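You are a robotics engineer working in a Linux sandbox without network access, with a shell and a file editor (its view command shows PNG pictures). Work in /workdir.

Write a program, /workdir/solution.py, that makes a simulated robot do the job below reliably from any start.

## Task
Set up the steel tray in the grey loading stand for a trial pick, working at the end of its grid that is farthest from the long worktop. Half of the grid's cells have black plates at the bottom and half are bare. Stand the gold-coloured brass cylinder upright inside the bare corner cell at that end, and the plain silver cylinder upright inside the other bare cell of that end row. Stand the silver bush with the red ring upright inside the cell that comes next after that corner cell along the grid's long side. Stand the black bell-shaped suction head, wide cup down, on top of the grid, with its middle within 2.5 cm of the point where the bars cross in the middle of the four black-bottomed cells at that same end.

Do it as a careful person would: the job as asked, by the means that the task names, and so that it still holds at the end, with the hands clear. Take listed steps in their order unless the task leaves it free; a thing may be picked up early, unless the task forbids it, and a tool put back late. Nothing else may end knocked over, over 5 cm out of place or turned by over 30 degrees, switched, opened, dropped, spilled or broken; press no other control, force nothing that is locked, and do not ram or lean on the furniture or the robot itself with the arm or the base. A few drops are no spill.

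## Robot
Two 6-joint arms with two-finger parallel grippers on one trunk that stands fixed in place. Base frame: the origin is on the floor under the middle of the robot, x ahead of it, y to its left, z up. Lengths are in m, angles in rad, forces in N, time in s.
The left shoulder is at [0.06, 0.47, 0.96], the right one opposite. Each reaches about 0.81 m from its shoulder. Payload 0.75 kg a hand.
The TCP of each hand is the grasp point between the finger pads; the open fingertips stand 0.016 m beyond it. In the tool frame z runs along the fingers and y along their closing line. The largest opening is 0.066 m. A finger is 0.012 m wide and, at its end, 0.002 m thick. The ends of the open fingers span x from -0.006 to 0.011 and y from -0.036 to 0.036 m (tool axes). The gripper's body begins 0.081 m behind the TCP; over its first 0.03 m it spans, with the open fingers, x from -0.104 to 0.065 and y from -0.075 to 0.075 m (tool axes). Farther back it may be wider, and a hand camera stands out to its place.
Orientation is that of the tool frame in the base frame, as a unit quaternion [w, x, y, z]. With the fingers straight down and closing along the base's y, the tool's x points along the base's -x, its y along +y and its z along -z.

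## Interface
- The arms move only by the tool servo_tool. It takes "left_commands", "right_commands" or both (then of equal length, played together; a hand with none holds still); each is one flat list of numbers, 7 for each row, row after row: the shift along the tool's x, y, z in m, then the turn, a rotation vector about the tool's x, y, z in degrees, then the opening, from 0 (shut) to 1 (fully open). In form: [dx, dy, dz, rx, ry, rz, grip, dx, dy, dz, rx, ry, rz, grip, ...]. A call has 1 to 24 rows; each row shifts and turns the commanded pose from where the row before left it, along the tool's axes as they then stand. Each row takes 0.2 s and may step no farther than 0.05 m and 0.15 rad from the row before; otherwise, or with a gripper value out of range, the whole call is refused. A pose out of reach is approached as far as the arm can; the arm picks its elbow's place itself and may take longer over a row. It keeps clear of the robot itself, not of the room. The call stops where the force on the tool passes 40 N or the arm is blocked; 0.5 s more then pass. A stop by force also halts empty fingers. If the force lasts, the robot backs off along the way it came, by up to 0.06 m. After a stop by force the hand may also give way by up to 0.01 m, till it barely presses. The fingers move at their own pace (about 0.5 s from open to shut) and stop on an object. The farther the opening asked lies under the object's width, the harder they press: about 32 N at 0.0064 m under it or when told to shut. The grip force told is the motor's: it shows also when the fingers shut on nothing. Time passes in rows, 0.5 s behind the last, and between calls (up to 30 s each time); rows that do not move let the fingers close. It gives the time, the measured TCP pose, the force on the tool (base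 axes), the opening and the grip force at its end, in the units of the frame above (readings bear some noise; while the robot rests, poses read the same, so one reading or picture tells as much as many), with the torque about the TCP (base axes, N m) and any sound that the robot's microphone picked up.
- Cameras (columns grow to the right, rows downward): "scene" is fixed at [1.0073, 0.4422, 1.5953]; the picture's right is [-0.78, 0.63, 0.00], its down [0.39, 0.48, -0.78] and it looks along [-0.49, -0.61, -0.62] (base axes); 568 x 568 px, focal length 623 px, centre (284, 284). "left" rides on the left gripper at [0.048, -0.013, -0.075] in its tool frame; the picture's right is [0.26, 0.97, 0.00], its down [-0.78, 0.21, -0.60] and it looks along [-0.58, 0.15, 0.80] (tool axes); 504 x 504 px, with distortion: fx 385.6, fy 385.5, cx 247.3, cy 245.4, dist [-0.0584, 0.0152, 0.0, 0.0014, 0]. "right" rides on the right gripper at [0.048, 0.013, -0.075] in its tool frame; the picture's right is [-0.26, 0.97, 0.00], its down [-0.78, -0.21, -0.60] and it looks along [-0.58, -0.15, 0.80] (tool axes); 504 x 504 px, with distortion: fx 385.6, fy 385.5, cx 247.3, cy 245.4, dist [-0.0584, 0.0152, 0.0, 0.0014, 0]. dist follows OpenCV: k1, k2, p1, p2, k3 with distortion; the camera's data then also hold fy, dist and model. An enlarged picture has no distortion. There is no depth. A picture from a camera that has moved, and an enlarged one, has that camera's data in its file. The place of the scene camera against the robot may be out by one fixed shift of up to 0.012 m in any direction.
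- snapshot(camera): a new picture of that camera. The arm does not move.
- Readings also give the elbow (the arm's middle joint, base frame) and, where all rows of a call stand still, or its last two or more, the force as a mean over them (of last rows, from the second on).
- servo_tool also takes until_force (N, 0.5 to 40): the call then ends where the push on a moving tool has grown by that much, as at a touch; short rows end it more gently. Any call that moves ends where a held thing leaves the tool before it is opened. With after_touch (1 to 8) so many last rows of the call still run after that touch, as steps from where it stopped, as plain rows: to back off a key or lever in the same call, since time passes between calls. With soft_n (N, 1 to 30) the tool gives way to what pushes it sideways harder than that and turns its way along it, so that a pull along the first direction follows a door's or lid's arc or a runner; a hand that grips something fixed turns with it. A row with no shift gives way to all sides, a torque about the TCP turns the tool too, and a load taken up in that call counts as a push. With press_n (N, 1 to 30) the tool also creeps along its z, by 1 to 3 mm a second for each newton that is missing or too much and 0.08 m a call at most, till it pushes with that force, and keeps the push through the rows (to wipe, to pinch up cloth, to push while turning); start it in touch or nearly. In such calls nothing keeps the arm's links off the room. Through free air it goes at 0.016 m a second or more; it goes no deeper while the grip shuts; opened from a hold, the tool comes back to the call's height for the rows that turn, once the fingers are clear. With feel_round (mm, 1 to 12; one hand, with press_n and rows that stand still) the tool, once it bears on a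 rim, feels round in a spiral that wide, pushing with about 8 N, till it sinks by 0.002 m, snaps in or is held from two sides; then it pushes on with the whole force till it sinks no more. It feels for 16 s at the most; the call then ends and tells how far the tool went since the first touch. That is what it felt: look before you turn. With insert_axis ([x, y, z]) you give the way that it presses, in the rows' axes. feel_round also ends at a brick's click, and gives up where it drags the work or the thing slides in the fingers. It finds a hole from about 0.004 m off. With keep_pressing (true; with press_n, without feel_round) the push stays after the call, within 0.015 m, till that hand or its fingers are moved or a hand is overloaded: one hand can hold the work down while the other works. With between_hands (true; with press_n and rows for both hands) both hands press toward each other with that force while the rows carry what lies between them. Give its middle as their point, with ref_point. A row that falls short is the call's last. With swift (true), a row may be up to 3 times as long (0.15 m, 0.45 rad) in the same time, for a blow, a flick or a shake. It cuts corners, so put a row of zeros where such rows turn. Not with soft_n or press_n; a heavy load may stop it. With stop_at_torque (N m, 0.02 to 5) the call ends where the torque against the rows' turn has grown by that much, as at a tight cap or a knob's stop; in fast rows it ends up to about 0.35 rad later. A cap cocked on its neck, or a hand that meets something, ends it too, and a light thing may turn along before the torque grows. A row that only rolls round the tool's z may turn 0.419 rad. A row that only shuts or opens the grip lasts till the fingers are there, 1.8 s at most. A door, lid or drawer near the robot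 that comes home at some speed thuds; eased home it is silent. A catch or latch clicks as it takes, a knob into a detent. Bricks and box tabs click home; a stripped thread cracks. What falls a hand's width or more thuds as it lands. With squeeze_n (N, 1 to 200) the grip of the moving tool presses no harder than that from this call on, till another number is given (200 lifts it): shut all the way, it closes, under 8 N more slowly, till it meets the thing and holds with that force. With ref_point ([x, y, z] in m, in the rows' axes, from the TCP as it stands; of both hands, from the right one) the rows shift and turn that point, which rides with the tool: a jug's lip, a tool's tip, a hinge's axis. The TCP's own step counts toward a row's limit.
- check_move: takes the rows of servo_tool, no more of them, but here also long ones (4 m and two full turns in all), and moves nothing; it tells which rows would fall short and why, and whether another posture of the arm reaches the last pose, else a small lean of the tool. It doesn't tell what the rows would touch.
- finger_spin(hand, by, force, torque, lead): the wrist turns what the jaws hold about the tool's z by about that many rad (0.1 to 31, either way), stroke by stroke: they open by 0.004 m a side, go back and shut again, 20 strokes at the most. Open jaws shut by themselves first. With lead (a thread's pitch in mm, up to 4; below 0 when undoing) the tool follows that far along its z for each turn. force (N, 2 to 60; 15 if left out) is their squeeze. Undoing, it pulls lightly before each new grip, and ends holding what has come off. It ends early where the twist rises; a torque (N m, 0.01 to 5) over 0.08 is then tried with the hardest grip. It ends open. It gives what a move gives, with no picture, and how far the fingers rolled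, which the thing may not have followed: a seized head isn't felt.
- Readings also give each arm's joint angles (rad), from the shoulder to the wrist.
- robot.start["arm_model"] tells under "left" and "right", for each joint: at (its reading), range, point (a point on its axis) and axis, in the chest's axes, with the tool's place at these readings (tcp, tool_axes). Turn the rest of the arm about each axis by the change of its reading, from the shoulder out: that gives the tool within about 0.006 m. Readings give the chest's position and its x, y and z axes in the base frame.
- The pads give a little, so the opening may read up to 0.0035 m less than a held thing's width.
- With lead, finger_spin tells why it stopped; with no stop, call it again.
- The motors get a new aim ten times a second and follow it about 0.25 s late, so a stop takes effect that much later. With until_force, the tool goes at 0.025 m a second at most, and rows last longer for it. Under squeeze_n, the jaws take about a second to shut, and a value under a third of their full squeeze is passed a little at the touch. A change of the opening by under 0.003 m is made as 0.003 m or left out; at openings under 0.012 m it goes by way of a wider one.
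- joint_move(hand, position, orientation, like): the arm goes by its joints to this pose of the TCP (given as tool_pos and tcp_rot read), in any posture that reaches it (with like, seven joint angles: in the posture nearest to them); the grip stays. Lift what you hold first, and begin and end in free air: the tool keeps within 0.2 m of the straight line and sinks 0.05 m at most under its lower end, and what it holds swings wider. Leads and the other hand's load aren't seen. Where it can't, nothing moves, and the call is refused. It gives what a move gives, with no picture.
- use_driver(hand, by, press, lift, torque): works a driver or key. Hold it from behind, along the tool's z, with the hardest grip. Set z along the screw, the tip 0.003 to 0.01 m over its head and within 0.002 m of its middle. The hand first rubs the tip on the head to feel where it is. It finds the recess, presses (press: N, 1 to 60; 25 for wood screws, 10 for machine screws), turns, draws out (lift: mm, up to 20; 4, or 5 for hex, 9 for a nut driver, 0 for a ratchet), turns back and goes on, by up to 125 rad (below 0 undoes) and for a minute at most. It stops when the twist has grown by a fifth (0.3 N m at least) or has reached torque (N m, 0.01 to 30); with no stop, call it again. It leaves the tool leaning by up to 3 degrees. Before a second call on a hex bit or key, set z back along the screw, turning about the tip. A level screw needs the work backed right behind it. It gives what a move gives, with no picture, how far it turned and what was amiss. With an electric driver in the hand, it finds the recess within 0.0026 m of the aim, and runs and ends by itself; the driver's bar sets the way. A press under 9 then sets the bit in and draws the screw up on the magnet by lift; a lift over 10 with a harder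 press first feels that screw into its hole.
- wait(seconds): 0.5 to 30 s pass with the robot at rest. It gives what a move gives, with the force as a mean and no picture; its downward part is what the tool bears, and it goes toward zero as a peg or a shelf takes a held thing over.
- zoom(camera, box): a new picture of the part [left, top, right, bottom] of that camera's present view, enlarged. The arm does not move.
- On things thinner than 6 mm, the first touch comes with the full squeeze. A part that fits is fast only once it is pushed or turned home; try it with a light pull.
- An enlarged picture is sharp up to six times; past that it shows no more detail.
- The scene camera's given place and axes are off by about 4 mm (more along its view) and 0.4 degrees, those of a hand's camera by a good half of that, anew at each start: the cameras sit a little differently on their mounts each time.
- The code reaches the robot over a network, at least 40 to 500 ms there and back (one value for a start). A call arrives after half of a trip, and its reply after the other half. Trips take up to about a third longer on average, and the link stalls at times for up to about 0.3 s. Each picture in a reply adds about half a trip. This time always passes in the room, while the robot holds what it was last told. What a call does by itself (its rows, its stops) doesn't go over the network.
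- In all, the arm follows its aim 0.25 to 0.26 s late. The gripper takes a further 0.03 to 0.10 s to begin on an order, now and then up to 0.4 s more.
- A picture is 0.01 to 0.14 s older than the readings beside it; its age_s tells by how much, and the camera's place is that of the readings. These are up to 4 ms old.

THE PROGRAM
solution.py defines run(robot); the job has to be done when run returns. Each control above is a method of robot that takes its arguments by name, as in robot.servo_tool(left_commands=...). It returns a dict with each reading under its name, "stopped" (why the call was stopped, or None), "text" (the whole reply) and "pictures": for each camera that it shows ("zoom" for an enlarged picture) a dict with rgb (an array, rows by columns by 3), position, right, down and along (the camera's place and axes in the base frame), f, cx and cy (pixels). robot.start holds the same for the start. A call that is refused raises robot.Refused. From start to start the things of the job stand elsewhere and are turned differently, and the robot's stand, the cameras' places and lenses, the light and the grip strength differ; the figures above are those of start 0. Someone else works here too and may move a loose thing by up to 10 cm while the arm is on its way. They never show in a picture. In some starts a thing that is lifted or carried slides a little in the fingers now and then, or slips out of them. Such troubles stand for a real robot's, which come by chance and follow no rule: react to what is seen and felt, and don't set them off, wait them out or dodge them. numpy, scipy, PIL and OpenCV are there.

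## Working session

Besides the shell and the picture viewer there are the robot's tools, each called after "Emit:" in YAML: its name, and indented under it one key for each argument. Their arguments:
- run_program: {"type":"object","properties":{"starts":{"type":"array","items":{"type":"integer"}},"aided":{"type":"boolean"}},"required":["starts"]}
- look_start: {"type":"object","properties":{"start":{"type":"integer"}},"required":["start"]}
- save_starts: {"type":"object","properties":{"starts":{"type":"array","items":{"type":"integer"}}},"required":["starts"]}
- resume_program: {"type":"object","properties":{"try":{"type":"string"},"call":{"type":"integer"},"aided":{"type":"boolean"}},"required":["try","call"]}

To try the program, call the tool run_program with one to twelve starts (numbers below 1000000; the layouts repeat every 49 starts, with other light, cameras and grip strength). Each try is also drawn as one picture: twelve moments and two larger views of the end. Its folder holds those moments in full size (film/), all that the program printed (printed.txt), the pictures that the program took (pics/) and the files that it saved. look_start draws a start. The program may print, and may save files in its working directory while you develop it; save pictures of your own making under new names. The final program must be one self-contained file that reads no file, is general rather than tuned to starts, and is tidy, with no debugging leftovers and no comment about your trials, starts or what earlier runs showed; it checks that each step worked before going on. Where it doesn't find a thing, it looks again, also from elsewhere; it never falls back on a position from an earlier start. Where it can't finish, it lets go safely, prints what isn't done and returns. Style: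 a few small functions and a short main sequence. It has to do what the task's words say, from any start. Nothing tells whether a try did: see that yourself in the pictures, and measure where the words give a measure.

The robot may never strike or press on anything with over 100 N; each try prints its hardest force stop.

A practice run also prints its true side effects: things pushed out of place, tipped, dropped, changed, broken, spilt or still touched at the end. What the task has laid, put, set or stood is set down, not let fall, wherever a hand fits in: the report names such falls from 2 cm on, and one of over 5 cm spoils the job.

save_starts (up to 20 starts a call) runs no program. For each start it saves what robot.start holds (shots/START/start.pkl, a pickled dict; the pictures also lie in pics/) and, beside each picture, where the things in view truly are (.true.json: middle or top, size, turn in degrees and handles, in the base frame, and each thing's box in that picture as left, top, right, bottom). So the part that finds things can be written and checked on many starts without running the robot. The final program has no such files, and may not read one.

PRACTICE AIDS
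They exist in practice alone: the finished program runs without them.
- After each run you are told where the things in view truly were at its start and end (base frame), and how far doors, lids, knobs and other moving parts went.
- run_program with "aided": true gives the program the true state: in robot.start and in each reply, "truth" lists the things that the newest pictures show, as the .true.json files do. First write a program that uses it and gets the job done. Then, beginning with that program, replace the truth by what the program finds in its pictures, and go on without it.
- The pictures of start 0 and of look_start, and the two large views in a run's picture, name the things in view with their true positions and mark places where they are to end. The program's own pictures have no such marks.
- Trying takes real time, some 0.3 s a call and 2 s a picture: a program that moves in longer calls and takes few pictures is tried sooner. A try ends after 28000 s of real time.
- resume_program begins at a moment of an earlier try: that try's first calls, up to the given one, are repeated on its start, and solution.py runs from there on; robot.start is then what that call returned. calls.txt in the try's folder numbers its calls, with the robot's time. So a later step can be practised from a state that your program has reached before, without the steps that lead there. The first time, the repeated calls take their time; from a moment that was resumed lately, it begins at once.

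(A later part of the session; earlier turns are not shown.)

```bash
cd /workdir && wc -l dev/prog.py && sed -n 1,330p dev/prog.py
```

```text
1050 dev/prog.py
"""Sets up the steel tray for a trial pick: three parts into cells of its grid, the suction head on top of it.

Things are found by fitting the edges of their known shapes to the pictures. The scene camera tells roughly where they
are; the hand's camera then measures them, and the grid, against the fingers. A part that cannot go straight to its
place, because it has fallen over or stands too far out, is first stood up on the rim of the stand.
"""
import itertools
from collections import Counter, namedtuple

import cv2
import numpy as np
from scipy.spatial.transform import Rotation

UP = np.array([0.0, 0.0, 1.0])

# Heights in the loading stand: its rim, the guide bars, the grid's top, the deck round the grid, the cells' floor.
RIM_Z, BAR_Z, GRID_Z, DECK_Z, FLOOR_Z = 0.860, 0.845, 0.840, 0.830, 0.795
PLATE_Z = 0.803

# The grid's frame lies in the middle of its top, with x along its long side and y toward the black half. The robot
# works from the stand's free end, so x points to the long worktop and the end to be set up is the one at -x.
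PITCH, CELL = np.array([0.0665, 0.0655]), 0.058
FRAME = (0.0, -0.002), (0.224, 0.145)

# In that frame: the inner edges of the rim and the guide bars, and places by which a route passes the open corners.
RIM_X, RIM_Y, BAR_Y = -0.33, 0.22, 0.20
GATES = ((-0.38, 0.04), (-0.38, 0.27), (-0.2, 0.265), (-0.125, 0.262), (-0.133, 0.15), (-0.07, 0.2))

# The gripper, in the tool's frame: the middle of the pads, a finger's outline, the body as boxes (with a margin), and
# the side from which it comes to a part so that its camera sees that part.
FULL_OPENING = 0.066
PAD = np.array([0.0045, 0.0, 0.005])
FINGER = np.array([[0.016, 0.013, -0.015], [0.009, 0.001, 0.016], [0.0002, 0.0, 0.016], [-0.0122, 0.0, -0.045]])
BODY = (((-0.042, -0.085, -0.11), (0.042, 0.085, -0.071)), ((0.055, -0.03, -0.11), (0.073, 0.03, -0.073)),
        ((-0.115, -0.035, -0.16), (-0.055, 0.035, -0.09)), ((-0.05, -0.05, -0.24), (0.05, 0.05, -0.15)))
BACK = np.array([0.4, 0.0, -1.35])

# The arm. With its wrist farther than STRETCH from the shoulder, the joints' friction reads as a force that stops it.
ARM_LENGTH, STRETCH, WRIST_TO_TCP, EASY_TILT = 0.606, 0.56, 0.2, np.radians(22)

# profile and rings are (radius, height) pairs: the part's wall, and the circles that show on it. grip is where the
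# pads take it. colour tells whether it is gold, red-ringed, light and black; match is the least at which a search
# takes a thing for this part. goal is in cells of the grid.
Part = namedtuple("Part", "name side profile rings grip colour match goal goal_z")
MIDDLE, ANY = UP * 0.03, np.nan
CYLINDER = ((0.0175, 0.0), (0.0175, 0.0595))
BUSH = ((0.0173, 0.0), (0.0173, 0.034), (0.0127, 0.038), (0.0127, 0.0565))
BUSH_RINGS = ((0.005, 0.0), *BUSH[:2], (0.0127, 0.043), (0.0127, 0.048), (0.0127, 0.0565), (0.005, 0.057))
BELL = ((0.028, 0.0), (0.028, 0.003), (0.0262, 0.009), (0.0222, 0.015), (0.018, 0.022), (0.015, 0.030),
        (0.0135, 0.038), (0.0135, 0.0475), (0.0283, 0.0476), (0.0283, 0.058))
BELL_RINGS = ((0.0245, -0.001), (0.028, 0.002), (0.0283, 0.0477), (0.0283, 0.058), (0.0062, 0.0635))
PARTS = (
    Part("brass cylinder", "right", CYLINDER, CYLINDER, 0.050, (1, ANY, ANY, ANY), 0.45, (-2.5, -1.5), FLOOR_Z),
    Part("silver cylinder", "right", CYLINDER, CYLINDER, 0.050, (0, 0, 1, ANY), 0.5, (-2.5, -0.5), FLOOR_Z),
    Part("red-ringed bush", "right", BUSH, BUSH_RINGS, 0.0515, (ANY, 1, ANY, ANY), 0.28, (-1.5, -1.5), FLOOR_Z),
    Part("suction head", "left", BELL, BELL_RINGS, 0.049, (ANY, ANY, ANY, 1), 0.36, (-2.0, 1.0), GRID_Z),
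)

# A fit counts from MATCH on. A cost from IMPOSSIBLE on rules a posture out. TRIES is how often a part is gone for.
MATCH, IMPOSSIBLE, TRIES = 0.35, 100, 12


class Trouble(Exception):
    """A step did not work out."""


# ---------------------------------------------------------------- geometry

def turn(rotation_vector):
    return Rotation.from_rotvec(rotation_vector).as_matrix()


def spin_between(R, S):
    return Rotation.from_matrix(R.T @ S).as_rotvec()


def unit(v):
    return v / (np.linalg.norm(v, axis=-1, keepdims=True) + 1e-12)


def level(v):
    return v * [1, 1, 0]


def lattice(*ranges):
    return np.array(np.meshgrid(*ranges, indexing="ij")).reshape(len(ranges), -1).T


def align(a, b):
    """The smallest turn that takes direction a to b."""
    return turn(unit(np.cross(a, b) + [1e-9, 0, 0]) * np.arccos(np.clip(a @ b, -1, 1)))


def tool_axes(heading, tilt):
    """The tool's axes with the fingers down, then tilted toward that heading with the hand's camera underneath."""
    return Rotation.from_euler("ZY", np.stack(np.broadcast_arrays(heading, np.pi - tilt), -1)).as_matrix()


class Pose(namedtuple("Pose", "p R")):
    """A place and its axes; `a @ b` chains two of them, and calling one carries points out of its frame."""

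    def __call__(self, points):
        return points @ self.R.T + self.p

    def __matmul__(self, other):
        return Pose(self(other.p), self.R @ other.R)

    def inverse(self):
        return Pose(-self.p @ self.R, self.R.T)

    @property
    def axis(self):
        return self.R[:, 2]


def upright(p):
    return Pose(np.array(p, float), np.eye(3))


def posed(middle, axis):
    """The pose of a part, whose origin is its foot, from its middle and its axis."""
    return Pose(middle - MIDDLE[2] * axis, align(UP, axis))


def camera_pose(picture):
    axes = np.array([picture[k] for k in ("right", "down", "along")]).T
    return Pose(np.array(picture["position"], float), Rotation.from_matrix(axes).as_matrix())


# ---------------------------------------------------------------- pictures

class View:
    """A picture with its edges, taken by a camera at a known pose."""

    def __init__(self, picture, camera):
        self.picture, self.camera = picture, camera
        self.rgb = cv2.GaussianBlur(picture["rgb"].astype(np.float32), (0, 0), 0.8)
        self.size = np.array(self.rgb.shape[1::-1])
        tone = 16 * np.sqrt(self.rgb + 8)
        gx, gy = (cv2.Sobel(tone, cv2.CV_32F, *order) / 8 for order in ((1, 0), (0, 1)))
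        xx, yy, xy = (gx * gx).mean(2), (gy * gy).mean(2), (gx * gy).mean(2)
        self.strength = np.sqrt(np.hypot(xx - yy, 2 * xy))
        self.angle = 0.5 * np.arctan2(2 * xy, xx - yy)
        v, u = np.indices(self.angle.shape, np.float32)
        beside = [cv2.remap(self.strength, u + k * np.cos(self.angle), v + k * np.sin(self.angle), cv2.INTER_LINEAR)
                  for k in (-1, 1)]
        crest = (self.strength >= np.maximum(*beside)) * np.clip((self.strength - 0.8) / 3, 0, 1)
        self.crests = {0: np.stack([crest * np.cos(self.angle - k * np.pi / 12) ** 16 for k in range(12)])}

    def project(self, points):
        c = self.picture
        local = self.camera.inverse()(points)
        depth = np.maximum(local[..., 2], 0.01)
        x, y = local[..., 0] / depth, local[..., 1] / depth
        if c.get("dist") is not None:
            k1, k2, p1, p2 = c["dist"][:4]
            r2 = x * x + y * y
            gain = 1 + r2 * (k1 + k2 * r2)
            x, y = x * gain + 2 * p1 * x * y + p2 * (r2 + 2 * x * x), y * gain + 2 * p2 * x * y + p1 * (r2 + 2 * y * y)
        return np.stack([c["f"] * x + c["cx"] - 0.5, c.get("fy", c["f"]) * y + c["cy"] - 0.5], -1)

    def inside(self, uv):
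        return ((uv > 1) & (uv < self.size - 2)).all(-1)

    def pixel(self, uv):
        ij = np.clip(np.rint(uv), 0, self.size - 1).astype(np.intp)
        return ij[..., 1], ij[..., 0]

    def trace(self, points, tangents):
        """Where edge points fall in the picture, and the edges' normals there."""
        uv = self.project(points)
        return uv, unit(self.project(points + 1e-4 * tangents) - uv)[..., ::-1] * [-1, 1]

    def support(self, uv, normal, slack):
        """How clearly (0 to 1) the picture has an edge with that normal within `slack` pixels of each point."""
        if slack not in self.crests:
            spread = self.crests[0]
            for r in {int(np.ceil(share * slack)) for share in (0.4, 0.7, 1.0)}:
                disc = cv2.getStructuringElement(cv2.MORPH_ELLIPSE, (2 * r + 1, 2 * r + 1))
                grown = np.stack([cv2.dilate(layer, disc) for layer in self.crests[0]])
                spread = np.maximum(spread, grown * (1 - 0.5 * (r / (slack + 1)) ** 2))
            self.crests[slack] = spread
        layer = np.rint(np.arctan2(normal[..., 1], normal[..., 0]) * 12 / np.pi).astype(np.intp) % 12
        return self.crests[slack][(layer, *self.pixel(uv))] * self.inside(uv)

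    def nearest_edges(self, uv, normal, reach):
        """For each point, how far along its normal the likeliest edge lies, and how much that edge counts."""
        steps = np.arange(-reach, reach + 0.1, 0.5)
        probe = (uv[:, None] + steps[:, None] * normal[:, None]).astype(np.float32)
        power = cv2.remap(self.strength, probe[..., 0], probe[..., 1], cv2.INTER_CUBIC).clip(0)
        peak = (power > 1) & (power >= np.roll(power, 1, 1)) & (power > np.roll(power, -1, 1))
        peak[:, [0, -1]] = False
        aligned = np.cos(self.angle[self.pixel(probe)] - np.arctan2(normal[:, 1:], normal[:, :1])) ** 16
        merit = peak * self.inside(probe) * aligned * power / (power + 3) * np.exp(-0.5 * (steps / reach) ** 2)
        return steps[merit.argmax(1)], merit.max(1)


# ---------------------------------------------------------------- shapes

def radius_at(part, height):
    radii, heights = np.transpose(part.profile)
    return np.interp(height, heights, radii, 0, 0)


def part_solid(part, spacing):
    points = lattice(*[np.arange(-0.03, 0.031, spacing)] * 2, np.arange(0, 0.06, spacing))
    return points[np.hypot(points[:, 0], points[:, 1]) < radius_at(part, points[:, 2])]


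def gripper_solid(width):
    depth, across, outer, side = lattice(np.geomspace(0.012, 0.1, 9) - 0.012, (-1, 1), (0, 1), (-1, 1)).T
    fingers = np.c_[PAD[0] + across * (0.005 + 0.22 * depth), side * (width / 2 + outer * (0.003 + 0.3 * depth)),
                    0.017 - depth]
    boxes = [lattice(*[np.linspace(a, b, int((b - a) / 0.03) + 2) for a, b in zip(*box)]) for box in BODY]
    return np.vstack([fingers, *boxes])


def part_edges(part, eye, spacing=0.002):
    """The edges of a part that can be seen from `eye`, as points and tangents, all in the part's frame."""
    bearing, edges = np.arctan2(eye[1], eye[0]), []
    for r, z in part.rings:
        a = bearing + np.linspace(0, 2 * np.pi, int(2 * np.pi * r / spacing), endpoint=False)
        edges.append(np.c_[r * np.cos(a), r * np.sin(a), z + 0 * a, -np.sin(a), np.cos(a), 0 * a])
    for (r0, z0), (r1, z1) in zip(part.profile, part.profile[1:]):
        slope = (r1 - r0) / (z1 - z0)
        grazing = (r0 + slope * (eye[2] - z0)) / np.hypot(*eye[:2])
        z = np.arange(z0 + spacing / 2, z1, spacing)
        for a in bearing + np.arccos(grazing) * np.array([-1, 1]) if abs(grazing) < 1 else ():
            spoke = np.array([np.cos(a), np.sin(a)])
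            edges.append(np.c_[np.outer(r0 + slope * (z - z0), spoke), z, np.tile([*slope * spoke, 1], (len(z), 1))])
    points, tangents = np.hsplit(np.vstack(edges), 2)
    rays = points[:, None] + unit(eye - points)[:, None] * np.arange(0.002, 0.08, 0.002)[:, None]
    hidden = np.hypot(rays[..., 0], rays[..., 1]) < radius_at(part, rays[..., 2]) - 0.0004
    return points[~hidden.any(1)], tangents[~hidden.any(1)]


def finger_corners(width):
    return [(FINGER + [0, width / 2, 0]) * [1, side, 1] for side in (-1, 1)]


def finger_edges(width):
    edges = [np.c_[np.linspace(a, b, 20)[1:-1], np.tile(unit(b - a), (18, 1))]
             for corners in finger_corners(width) for a, b in zip(corners, corners[1:])]
    return np.hsplit(np.vstack(edges), 2)


def grid_edges(view, grid, covers=()):
    """The edges of the grid's top, evenly spread over the picture, but not in glare or behind the `covers`."""
    boxes = [(PITCH * cell, np.full(2, CELL / 2)) for cell in lattice(np.arange(-2.5, 3), np.arange(-1.5, 2))]
    edges = []
    for (middle, half), side, axis in itertools.product([*boxes, FRAME], (-1, 1), (0, 1)):
        along = np.arange(-half[axis], half[axis], 0.001)
        edge = np.tile([*middle, 0, 1 - axis, axis, 0], (len(along), 1))
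        edge[:, axis] += along
        edge[:, 1 - axis] += side * half[1 - axis]
        edges.append(edge)
    points, tangents = np.hsplit(np.vstack(edges), 2)
    covered = cv2.erode((view.rgb.min(2) > 245).astype(np.uint8), np.ones((9, 9)))
    for polygon in covers:
        cv2.fillConvexPoly(covered, cv2.convexHull(view.project(polygon).clip(-4000, 4000).astype(np.int32)), 1)
    uv = view.project(grid(points))
    length = np.linalg.norm(view.project(grid(points + 0.001 * tangents)) - uv, axis=1)
    run = np.cumsum(length * view.inside(uv) * (covered[view.pixel(uv)] == 0))
    kept = np.diff(run // 7, prepend=0) > 0
    return points[kept], tangents[kept]


class Terrain:
    """How high the stand, and the given parts on it, rise at each place."""
    STEP, SIZE = 0.002, 600

    def __init__(self, grid, poses):
        self.grid = grid
        xy = (np.moveaxis(np.indices((self.SIZE, self.SIZE)), 0, -1) - self.SIZE // 2) * self.STEP
        rim = (xy[..., 0] < RIM_X) | (np.abs(xy[..., 1]) > RIM_Y)
        cell = ((np.abs(xy % PITCH - PITCH / 2) < CELL / 2) & (np.abs(xy) < [3, 2] * PITCH)).all(-1)
        frame = (np.abs(xy - FRAME[0]) < FRAME[1]).all(-1)
        self.map = np.select([rim, np.abs(xy[..., 1]) > BAR_Y, cell, frame], [RIM_Z, BAR_Z, FLOOR_Z, GRID_Z], DECK_Z)
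        for part, pose in poses.items():
            points = pose(part_solid(part, 0.0015))
            np.maximum.at(self.map, self.index(points), points[:, 2])
        self.halo = cv2.dilate(self.map * (self.map > RIM_Z + 0.01), np.ones((15, 15))) + 0.018

    def index(self, points):
        ij = np.rint(self.grid.inverse()(points) / self.STEP).astype(np.intp) + self.SIZE // 2
        return ij[..., 0].clip(0, self.SIZE - 1), ij[..., 1].clip(0, self.SIZE - 1)

    def height(self, points, margin=0.0):
        """The greatest height within the margin round each point."""
        around = unit(lattice((-1, 0, 1), (-1, 0, 1), [0])) * margin if margin else [0]
        return np.max([self.map[self.index(points + d)] for d in around], 0)

    def gap(self, solid, margin=0.0):
        return (solid[..., 2] - self.height(solid, margin)).min(-1)

    def crowding(self, solid):
        """How deep the solid comes into a margin round the parts that rise above the rim."""
        return np.maximum(self.halo[self.index(solid)] - solid[..., 2], 0).max(-1)


# ---------------------------------------------------------------- fitting shapes to a picture

def nudged(pose, change, pivot):
    R = turn(change[3:])
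    return Pose(pivot + R @ (pose.p - pivot) + change[:3], R @ pose.R)


def polish(view, edges, guess, doubt, pivot, change):
    """Robust least squares: improves a change (shift, turn) of the guess, and tells how well the edges then match."""
    points, tangents = edges
    for reach in (8, 5, 3, 2, 2):
        pose = nudged(guess, change, pivot)
        uv, normal = view.trace(pose(points), tangents @ pose.R.T)
        offset, merit = view.nearest_edges(uv, normal, reach)
        slopes = np.array([((view.project(nudged(guess, change + d, pivot)(points)) - uv) * normal).sum(1)
                           for d in 1e-4 * np.eye(6)]) / 1e-4
        step = np.zeros(6)
        for _ in range(5):
            weighted = slopes * merit / (4 + 4 * ((offset - step @ slopes) / (0.3 * reach + 0.2)) ** 2)
            step = np.linalg.solve(weighted @ slopes.T + np.diag(doubt ** -2), weighted @ offset - change / doubt ** 2)
        change = change + step
    pose = nudged(guess, change, pivot)
    return change, view.support(*view.trace(pose(points), tangents @ pose.R.T), 1).mean()


def fit(view, edges, guess, doubt, pivot, tries=6000):
    """The pose near `guess` at which the edges match the picture best, and that match (0 to 1).

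    doubt tells how far the guess may be off: along the three axes, and about them through `pivot`.
    """
```

```bash
cd /workdir && sed -n 330,700p dev/prog.py
```

```text
    """
    points, tangents = edges
    if len(points) < 20:
        return guess, 0.0
    rng, doubt = np.random.default_rng(tries), np.array(doubt) + 1e-7
    few = rng.permutation(len(points))[:100]
    arms = guess(points[few]) - pivot
    normal = view.trace(arms + pivot, tangents[few] @ guess.R.T)[1]

    def merit(changes, slack):
        moved = arms @ turn(changes[:, 3:]).transpose(0, 2, 1) + pivot + changes[:, None, :3]
        return view.support(view.project(moved), normal, slack).mean(1) - 0.003 * ((changes / doubt) ** 2).sum(1)

    changes = rng.normal(size=(tries, 6)) * doubt
    for slack, keep in ((10, 200), (6, 100), (4, 50), (3, 6)):
        merits = np.concatenate([merit(batch, slack) for batch in np.array_split(changes, len(changes) // 2000 + 1)])
        best = changes[np.argsort(-merits)[:keep]]
        changes = np.repeat(best, tries // 2 // keep, 0)
        changes = np.vstack([best, changes + rng.normal(size=changes.shape) * doubt * 0.025 * slack])
    change, match = max((polish(view, edges, guess, doubt, pivot, c) for c in best), key=lambda result: result[1])
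    return nudged(guess, change, pivot), match


def fit_part(view, part, pose, doubt):
    """The part's pose near the given one, which may be off by `doubt` (m), and how well its edges match there."""
    doubt = np.r_[np.broadcast_to(doubt, 3), [8 * np.max(doubt)] * 3]
    for share, tries in ((1.0, 6000), (0.5, 600), (0.3, 300)):
        points, tangents = part_edges(part, pose.inverse()(view.camera.p))
        shown = view.inside(view.project(pose(points))) & (pose(points)[:, 2] > GRID_Z - 0.02)
        pose, match = fit(view, (points[shown], tangents[shown]), pose, share * doubt, pose(UP * 0.04), tries)
    return pose, match


def colour_match(view, part, pose, shifts=np.zeros((1, 3))):
    """How well (0 to 1) the colours agree with the part's, if it were at that pose plus each of the shifts."""
    eye = pose.inverse()(view.camera.p)
    a = np.arctan2(eye[1], eye[0]) + np.linspace(-0.9, 0.9, 5)

    def colours(*rings):
        points = np.vstack([np.c_[r * np.cos(a), r * np.sin(a), z + 0 * a] for r, z in rings])
        return np.moveaxis(view.rgb[view.pixel(view.project(pose(points) + shifts[:, None]))], -1, 0)

    wall = colours(*[(radius_at(part, z), z) for z in (0.026, 0.040, 0.047, 0.054)])
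    r, g, b = wall[..., 5:]
    gold = ((np.minimum(r, g) - b) / (g + b + 20)).mean(1)
    r, g, b = colours((0.0127, 0.0455))
    red = ((r - g - 1.5 * np.maximum(g - b, 0)) / (r + g + 20)).mean(1)
    light = np.maximum(np.median(colours((0.011, 0.058)).max(0), 1), 1.6 * np.median(wall.max(0), 1))
    darkest = np.percentile(wall.max(0), 25, axis=1)
    seen = np.clip([(gold - 0.08) / 0.12, (red - 0.06) / 0.12, (light - 100) / 50, (95 - darkest) / 30], 0, 1)
    return np.nanprod(1 - np.abs(seen.T - part.colour), axis=1)


Sighting = namedtuple("Sighting", "sure pose")


def recognise(view, part, guess, doubt):
    """Like fit_part, but the colours count as well."""
    pose, match = fit_part(view, part, guess, doubt)
    LOG('recognise', part.name, pose(MIDDLE), pose.axis.round(2), match, colour_match(view, part, pose)[0])
    return Sighting(match * colour_match(view, part, pose)[0], pose)


def surest(sightings):
    return max(sightings, key=lambda sighting: sighting.sure, default=Sighting(0.0, None))


def spot(view, part, middles, axes=UP[None]):
    """The few poses, out of these middles and axes, at which the picture looks most as if the part were there."""
    slack = int(np.ceil(0.0013 * view.picture["f"] / np.linalg.norm(middles.mean(0) - view.camera.p) - 0.3))
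    merit = np.zeros((len(middles), len(axes)))
    tiles = np.unique((middles - middles.min(0)) // 0.12, axis=0, return_inverse=True)[1].ravel()
    for tile, k in itertools.product(range(tiles.max() + 1), range(len(axes))):
        pose = posed(middles[tiles == tile].mean(0), axes[k])
        shifts = middles[tiles == tile] - pose(MIDDLE)
        points, tangents = part_edges(part, pose.inverse()(view.camera.p), 0.004)
        normal = view.trace(pose(points), tangents @ pose.R.T)[1]
        shape = view.support(view.project(pose(points) + shifts[:, None]), normal, slack).mean(1)
        merit[tiles == tile, k] = shape * (0.3 + 0.7 * colour_match(view, part, pose, shifts))
    enough = 0.6 * merit.max()
    for _ in range(4):
        i, k = np.unravel_index(merit.argmax(), merit.shape)
        if merit[i, k] >= enough:
            yield posed(middles[i], axes[k])
        merit[np.ix_(np.linalg.norm(middles - middles[i], axis=1) < 0.025, axes @ axes[k] > 0.85)] = 0


def shows_its_button(view, pose):
    """The suction head's two ends look alike, but for the bright button: is that seen where this pose has it?"""
    eye = pose.inverse()(view.camera.p)
    end = lattice((-0.002, 0.002), (-0.002, 0.002), [0.0635 if eye[2] > 0 else 0])
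    return (view.rgb[view.pixel(view.project(pose(end)))].max() > 90) == (eye[2] > 0)


def recognise_fallen(view, part, near):
    """Finds the part near that point, whichever way it lies."""
    z = np.linspace(1, -1, 500)[:275 if part.profile == CYLINDER else None]
    bearing = np.arange(len(z)) * np.pi * (3 - np.sqrt(5))
    axes = np.c_[np.sqrt(1 - z * z) * np.cos(bearing), np.sqrt(1 - z * z) * np.sin(bearing), z]
    middles = near + lattice(*[np.arange(-0.026, 0.027, 0.002)] * 2, [0]) @ view.camera.R.T
    found = [recognise(view, part, guess, 0.008) for guess in spot(view, part, middles, axes)]
    found += [recognise(view, part, sighting.pose, 0.012) for sighting in found]
    return surest(sighting for sighting in found if part.profile != BELL or shows_its_button(view, sighting.pose))


# ---------------------------------------------------------------- the scene camera

class Scene:
    """The fixed camera. It finds the grid first, which also tells how far its own height is off."""

    def __init__(self, robot):
        self.robot, self.shift = robot, np.zeros(3)
        self.refresh()
        self.grid = self.find_grid()
        self.before, self.poses = self.whole, {}

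    def view(self, picture):
        return View(picture, upright(self.shift) @ camera_pose(picture))

    def refresh(self):
        self.whole = self.view(self.robot.snapshot(camera="scene")["pictures"]["scene"])

    def zoom(self, point, radius):
        size = self.whole.size[0]
        half = radius * self.whole.picture["f"] / np.linalg.norm(point - self.whole.camera.p)
        half = int(np.clip(half, size / 12, size / 2))
        u, v = np.clip(self.whole.project(point), half, size - half).astype(int).tolist()
        reply = self.robot.zoom(camera="scene", box=[u - half, v - half, u + half, v + half])
        return self.view(reply["pictures"]["zoom"])

    def likeliest_tray(self, places, R):
        """The place at which black plates show best under one half of a bright grid, and how well (-1 to 1)."""
        view = self.whole
        darkest = cv2.blur(cv2.erode(np.log(view.rgb.max(2) + 10), np.ones((7, 7))), (5, 5))
        top = lattice(np.arange(-0.24, 0.25, 0.02), np.arange(-0.16, 0.17, 0.02), [0])
        eye = ((view.camera.p - places) @ R)[:, None]
        bottom = (top + (top - eye) * (GRID_Z - PLATE_Z) / eye[..., 2:])[..., :2]
        black = (np.abs(top[:, :2]) < [3, 2] * PITCH - 0.004).all(-1)
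        black = black & (np.abs(bottom - [0, 1] * PITCH) < [3, 1] * PITCH).all(-1)
        uv = view.project(places[:, None] + top @ R.T)
        shown = view.inside(uv)
        a, b = (unit(shown * (q - (q * shown).sum(1, keepdims=True) / (shown.sum(1, keepdims=True) + 1e-6)))
                for q in (-darkest[view.pixel(uv)], black))
        likeness = (a * b).sum(1) * (shown.mean(1) > 0.6)
        return likeness.max(), Pose(places[likeness.argmax()], R)

    def find_grid(self):
        places = lattice(np.arange(0.4, 1.0, 0.012), np.arange(-0.4, 0.4, 0.012), [GRID_Z])
        neighbours = lattice([-1, 0, 1], [-1, 0, 1], [0]) * [*PITCH, 0]
        for radius in (0.2, 0.16, 0.25):
            turns = turn(np.outer(np.radians(np.arange(-20, 21, 5)), UP))
            grid = max((self.likeliest_tray(places, R) for R in turns), key=lambda found: found[0])[1]
            view = self.zoom(grid(np.array([-0.06, 0, 0])), radius)
            grid, match = fit(view, grid_edges(view, grid), grid, [0.015, 0.015, 0.004, 0, 0, 0.05], grid.p, 20000)
            grid = self.likeliest_tray(grid(neighbours), grid.R)[1]
            LOG('scene grid', grid.p, match)
            self.shift += UP * (GRID_Z - grid.p[2]) * (match > MATCH)
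            self.refresh()
            if match > MATCH:
                return Pose(level(grid.p) + UP * GRID_Z, grid.R)
        raise Trouble("the grid was not found")

    def places(self, step):
        """Where the middle of a part can be on the stand."""
        places = self.grid(lattice(np.arange(-0.45, 0.25, step), np.arange(-0.34, 0.34, step), [0]))
        return level(places) + np.outer(Terrain(self.grid, {}).height(places), UP) + MIDDLE

    def rim_places(self):
        places = self.places(0.002)
        return places[places[:, 2] > RIM_Z + 0.01] * [1, 1, 0] + UP * RIM_Z + MIDDLE

    def inspect(self, part, guess):
        return recognise(self.zoom(guess(MIDDLE), 0.07), part, guess, (0.005, 0.005, 0))

    def where_it_was(self, part):
        return [self.inspect(part, self.poses[part])] if part in self.poses else []

    def on_the_rim(self, part):
        return [self.inspect(part, guess) for guess in spot(self.whole, part, self.rim_places())]

    def where_it_changed(self, part):
        change = np.abs(np.sqrt(self.whole.rgb + 8) - np.sqrt(self.before.rgb + 8)).max(2)
        places = self.places(0.005)
        uv = self.whole.project(places)
        merit = cv2.GaussianBlur(np.clip(change - 0.3, 0, 1), (0, 0), 8)[self.whole.pixel(uv)] * self.whole.inside(uv)
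        for _ in range(8):
            near = places[merit.argmax()]
            if merit.max() > 0.4:
                LOG('change', near, merit.max())
                yield recognise_fallen(self.zoom(near, 0.07), part, near)
            merit[np.linalg.norm((places - near) * [1, 1, 2], axis=1) < 0.05] = 0

    def toppled_there(self, part):
        for near in [self.poses[part](MIDDLE)] if part in self.poses else []:
            yield recognise_fallen(self.zoom(near, 0.07), part, near)

    def find(self, part, searches):
        """Tries these searches till one is sure of the part; notes its pose, and tells whether it was found."""
        best = surest([])
        for search in searches:
            if best.sure < part.match + 0.08:
                best = surest([best, *(seen for seen in search(part) if seen.pose and self.is_free(part, seen.pose))])
        if best.sure > part.match:
            self.poses[part] = self.right_way_up(part, best.pose)
        return best.sure > part.match

    def is_free(self, part, pose):
        others = [there(MIDDLE) for other, there in self.poses.items() if other is not part]
        return all(np.linalg.norm(pose(MIDDLE) - middle) > 0.027 for middle in others)

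    def right_way_up(self, part, pose):
        """A cylinder's ends look alike. Its top is the end that was so before, or the one that toppled forward."""
        before = self.poses.get(part, pose)
        top = 4 * level(before.axis) + UP + 0.4 * unit(level(self.goal(part).p - before.p))
        return posed(pose(MIDDLE), -pose.axis) if part.profile == CYLINDER and pose.axis @ top < 0 else pose

    def terrain(self, without):
        return Terrain(self.grid, {part: pose for part, pose in self.poses.items() if part is not without})

    def goal(self, part):
        return upright(self.grid(np.array([*PITCH * part.goal, part.goal_z - GRID_Z])))

    def in_place(self, part):
        pose = self.poses.get(part)
        return bool(pose) and pose.axis[2] > 0.99 and np.abs(pose.p - self.goal(part).p).max() < 0.014


# ---------------------------------------------------------------- an arm

class Hand:
    """One arm with its camera. Its poses are the motors' readings, put right by what the camera saw of the grid."""

    def __init__(self, robot, side):
        self.robot, self.side, self.opening = robot, side, FULL_OPENING
        self.shoulder = np.add(robot.start["chest position"], robot.start["arm_model"][side]["point"][1])
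        self.offset, self.twist, self.mount_error = np.zeros(3), np.eye(3), upright([0, 0, 0])
        self.surveyed = False
        self.read(robot.start)
        self.command = self.reading
        self.mount = self.reading.inverse() @ camera_pose(robot.start["pictures"][side])

    def read(self, reply):
        w, x, y, z = reply[self.side + "_tcp_rot"]
        self.reading = Pose(np.array(reply[self.side + "_tool_pos"]), Rotation.from_quat([x, y, z, w]).as_matrix())
        self.width = reply[self.side + "_gripper_width"]

    @property
    def pose(self):
        return Pose(self.reading.p + self.offset, self.reading.R @ self.twist)

    @property
    def aim(self):
        return self.command.p + self.offset

    def outward(self, point):
        return unit(level(point - self.shoulder))

    def distance(self, point):
        return np.linalg.norm(level(point - self.shoulder), axis=-1)

    def leaning(self, point, tilt):
        out = self.outward(point)
        return tool_axes(np.arctan2(out[..., 1], out[..., 0]), tilt)

    def effort(self, p, R, stretch=STRETCH):
        """What these tool poses cost: their turn from the easiest posture, and the wrist's reach beyond `stretch`.

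        The wrist can neither be straight nor bend over backward, nor roll all the way round.
        """
        fingers = R @ self.twist[2]
        wrist = p - self.offset - WRIST_TO_TCP * fingers - self.shoulder
        reach = np.linalg.norm(wrist, axis=-1)
        forearm_slope = np.arcsin(wrist[..., 2] / reach) - np.arccos(np.minimum(reach / ARM_LENGTH, 1))
        ahead, down = (fingers * unit(level(wrist))).sum(-1), -fingers[..., 2]
        bent = ahead * np.sin(forearm_slope) + down * np.cos(forearm_slope)
        straight = ahead * np.cos(forearm_slope) - down * np.sin(forearm_slope)
        angle = np.arccos(np.clip(((self.leaning(p, EASY_TILT) * R).sum((-2, -1)) - 1) / 2, -1, 1))
        barred = (reach > 0.595) | (angle > 2.3) | (down < 0.35)
        barred |= (bent < 0.12) | (straight > 0.965) | (straight < -0.4)
        return angle + 40 * np.maximum(reach - stretch, 0) + 12 * np.maximum(0.8 - down, 0) ** 2 + IMPOSSIBLE * barred

    def posture(self, point, tilt=EASY_TILT, stretch=STRETCH):
        """The tool's axes at that point, leaning outward as nearly by `tilt` as the arm can."""
        tilts = np.radians(np.arange(10, 65))
        R = self.leaning(point, tilts)
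        return R[np.argmin(self.effort(point, R, stretch) + 2 * np.abs(tilts - tilt))]

    def servo(self, rows, **how):
        """Plays the rows; tells whether the arm could follow them all."""
        reply = self.robot.servo_tool(**{self.side + "_commands": np.ravel(rows).tolist()}, **how)
        self.read(reply)
        if reply["stopped"] or "out of reach" in reply["text"]:
            LOG('SHORT', [line for line in reply["text"].split("\n") if "out of reach" in line])
            self.command = self.reading
        if reply["stopped"]:
            raise Trouble(reply["stopped"])
        return "out of reach" not in reply["text"]

    def move(self, p, R=None, opening=None, step=0.03):
        """Moves the aim along a straight line. The soft arm comes to rest up to a centimetre or two off it."""
        start = self.command
        self.command = Pose(p - self.offset, start.R if R is None else R @ self.twist.T)
        self.opening = self.opening if opening is None else min(opening, FULL_OPENING)
        shift, spin = self.command.p - start.p, spin_between(start.R, self.command.R)
        n = int(max(np.linalg.norm(shift) / step, np.linalg.norm(spin) / 0.11)) + 1
        rows = [[*shift @ start.R @ turn(spin * i / n) / n, *np.degrees(spin / n), self.opening / FULL_OPENING]
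                for i in range(n)]
        return all(self.servo(rows[first:first + 24]) for first in range(0, n, 24))

    def shift(self, by, **how):
        self.move(self.aim + by, **how)

    def grip(self, opening):
        self.move(self.aim, opening=opening)

    def rise(self, z):
        """Goes straight up till the tool is at least that high, leaning outward as far as spares the elbow."""
        if self.pose.p[2] < z:
            top, leans = level(self.aim) + UP * (z + 0.012), np.radians(np.arange(20))
            R = turn(np.outer(leans, np.cross(self.outward(top), UP))) @ self.command.R @ self.twist
            self.move(top + 0.002 * self.outward(top), R[np.argmin(self.effort(top, R) + 2 * leans)], step=0.012)
        for _ in range(3):
            if self.pose.p[2] < z - 0.004:
                self.shift(UP * (z - self.pose.p[2]), step=0.012)

    def touch_down(self, steps):
        """Sinks till the tool lags behind its aim, because what it holds has met the ground; then eases off."""
        lag = self.pose.p[2] - self.aim[2]
        for _ in range(steps):
            self.shift(-UP * 0.004)
            LOG('touch', self.pose.p, self.pose.p[2] - self.aim[2])
            if self.pose.p[2] - self.aim[2] > lag + 0.0045:
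                break
        self.move(level(self.aim) + UP * (self.pose.p[2] - 0.002))

    def park(self):
        spot = self.shoulder * [1, 0.9, 1] + [0.21, 0, 0.11]
        R = self.leaning(spot, 0.2)
        self.rise(RIM_Z + 0.11 + 0.03 * np.linalg.norm(spin_between(self.pose.R, self.posture(self.pose.p))))
        if not self.move(spot, R, FULL_OPENING, step=0.04):
            x, y, z, w = Rotation.from_matrix(R).as_quat().tolist()
            self.read(self.robot.joint_move(hand=self.side, position=spot.tolist(), orientation=[w, x, y, z]))
            self.command = Pose(spot, R)

    def look(self):
        picture = self.robot.snapshot(camera=self.side)["pictures"][self.side]
        self.reading = camera_pose(picture) @ self.mount.inverse()
        return View(picture, self.pose @ self.mount_error @ self.mount)

    def find_fingers(self, view):
        """Learns from the open fingers in the picture how the camera really sits on the hand."""
        seen, match = fit(view, finger_edges(self.width), self.pose, [0.003] * 6, self.pose.p)
        LOG('fingers', (self.pose.inverse() @ seen).p, match)
        if match > MATCH:
            self.mount_error = seen.inverse() @ self.pose @ self.mount_error
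            view.camera = self.pose @ self.mount_error @ self.mount
        return match > MATCH

    def find_grid(self, view, grid, doubt, covers=()):
        """Learns from the grid in the picture where the hand really is."""
        behind = np.array([[0.03, 0.04, -0.06], [-0.015, 0.03, -0.06]])
        fingers = [self.pose(np.vstack([corners, (behind + [0, self.width / 2, 0]) * [1, side, 1]]))
                   for side, corners in zip((-1, 1), finger_corners(self.width))]
        edges = grid_edges(view, grid, [*fingers, *covers])
        seen, match = fit(view, edges, grid, [doubt] * 3 + [5 * doubt] * 3, self.pose.p, int(5e8 * doubt ** 2))
        true = grid @ seen.inverse() @ self.pose
        LOG('grid', true.p - self.pose.p, np.degrees(spin_between(self.pose.R, true.R)).round(1), match, len(edges[0]))
        if match < MATCH or len(edges[0]) < 120:
            return False
        self.offset, self.twist = true.p - self.reading.p, self.reading.R.T @ true.R
        view.camera = self.pose @ self.mount_error @ self.mount
```

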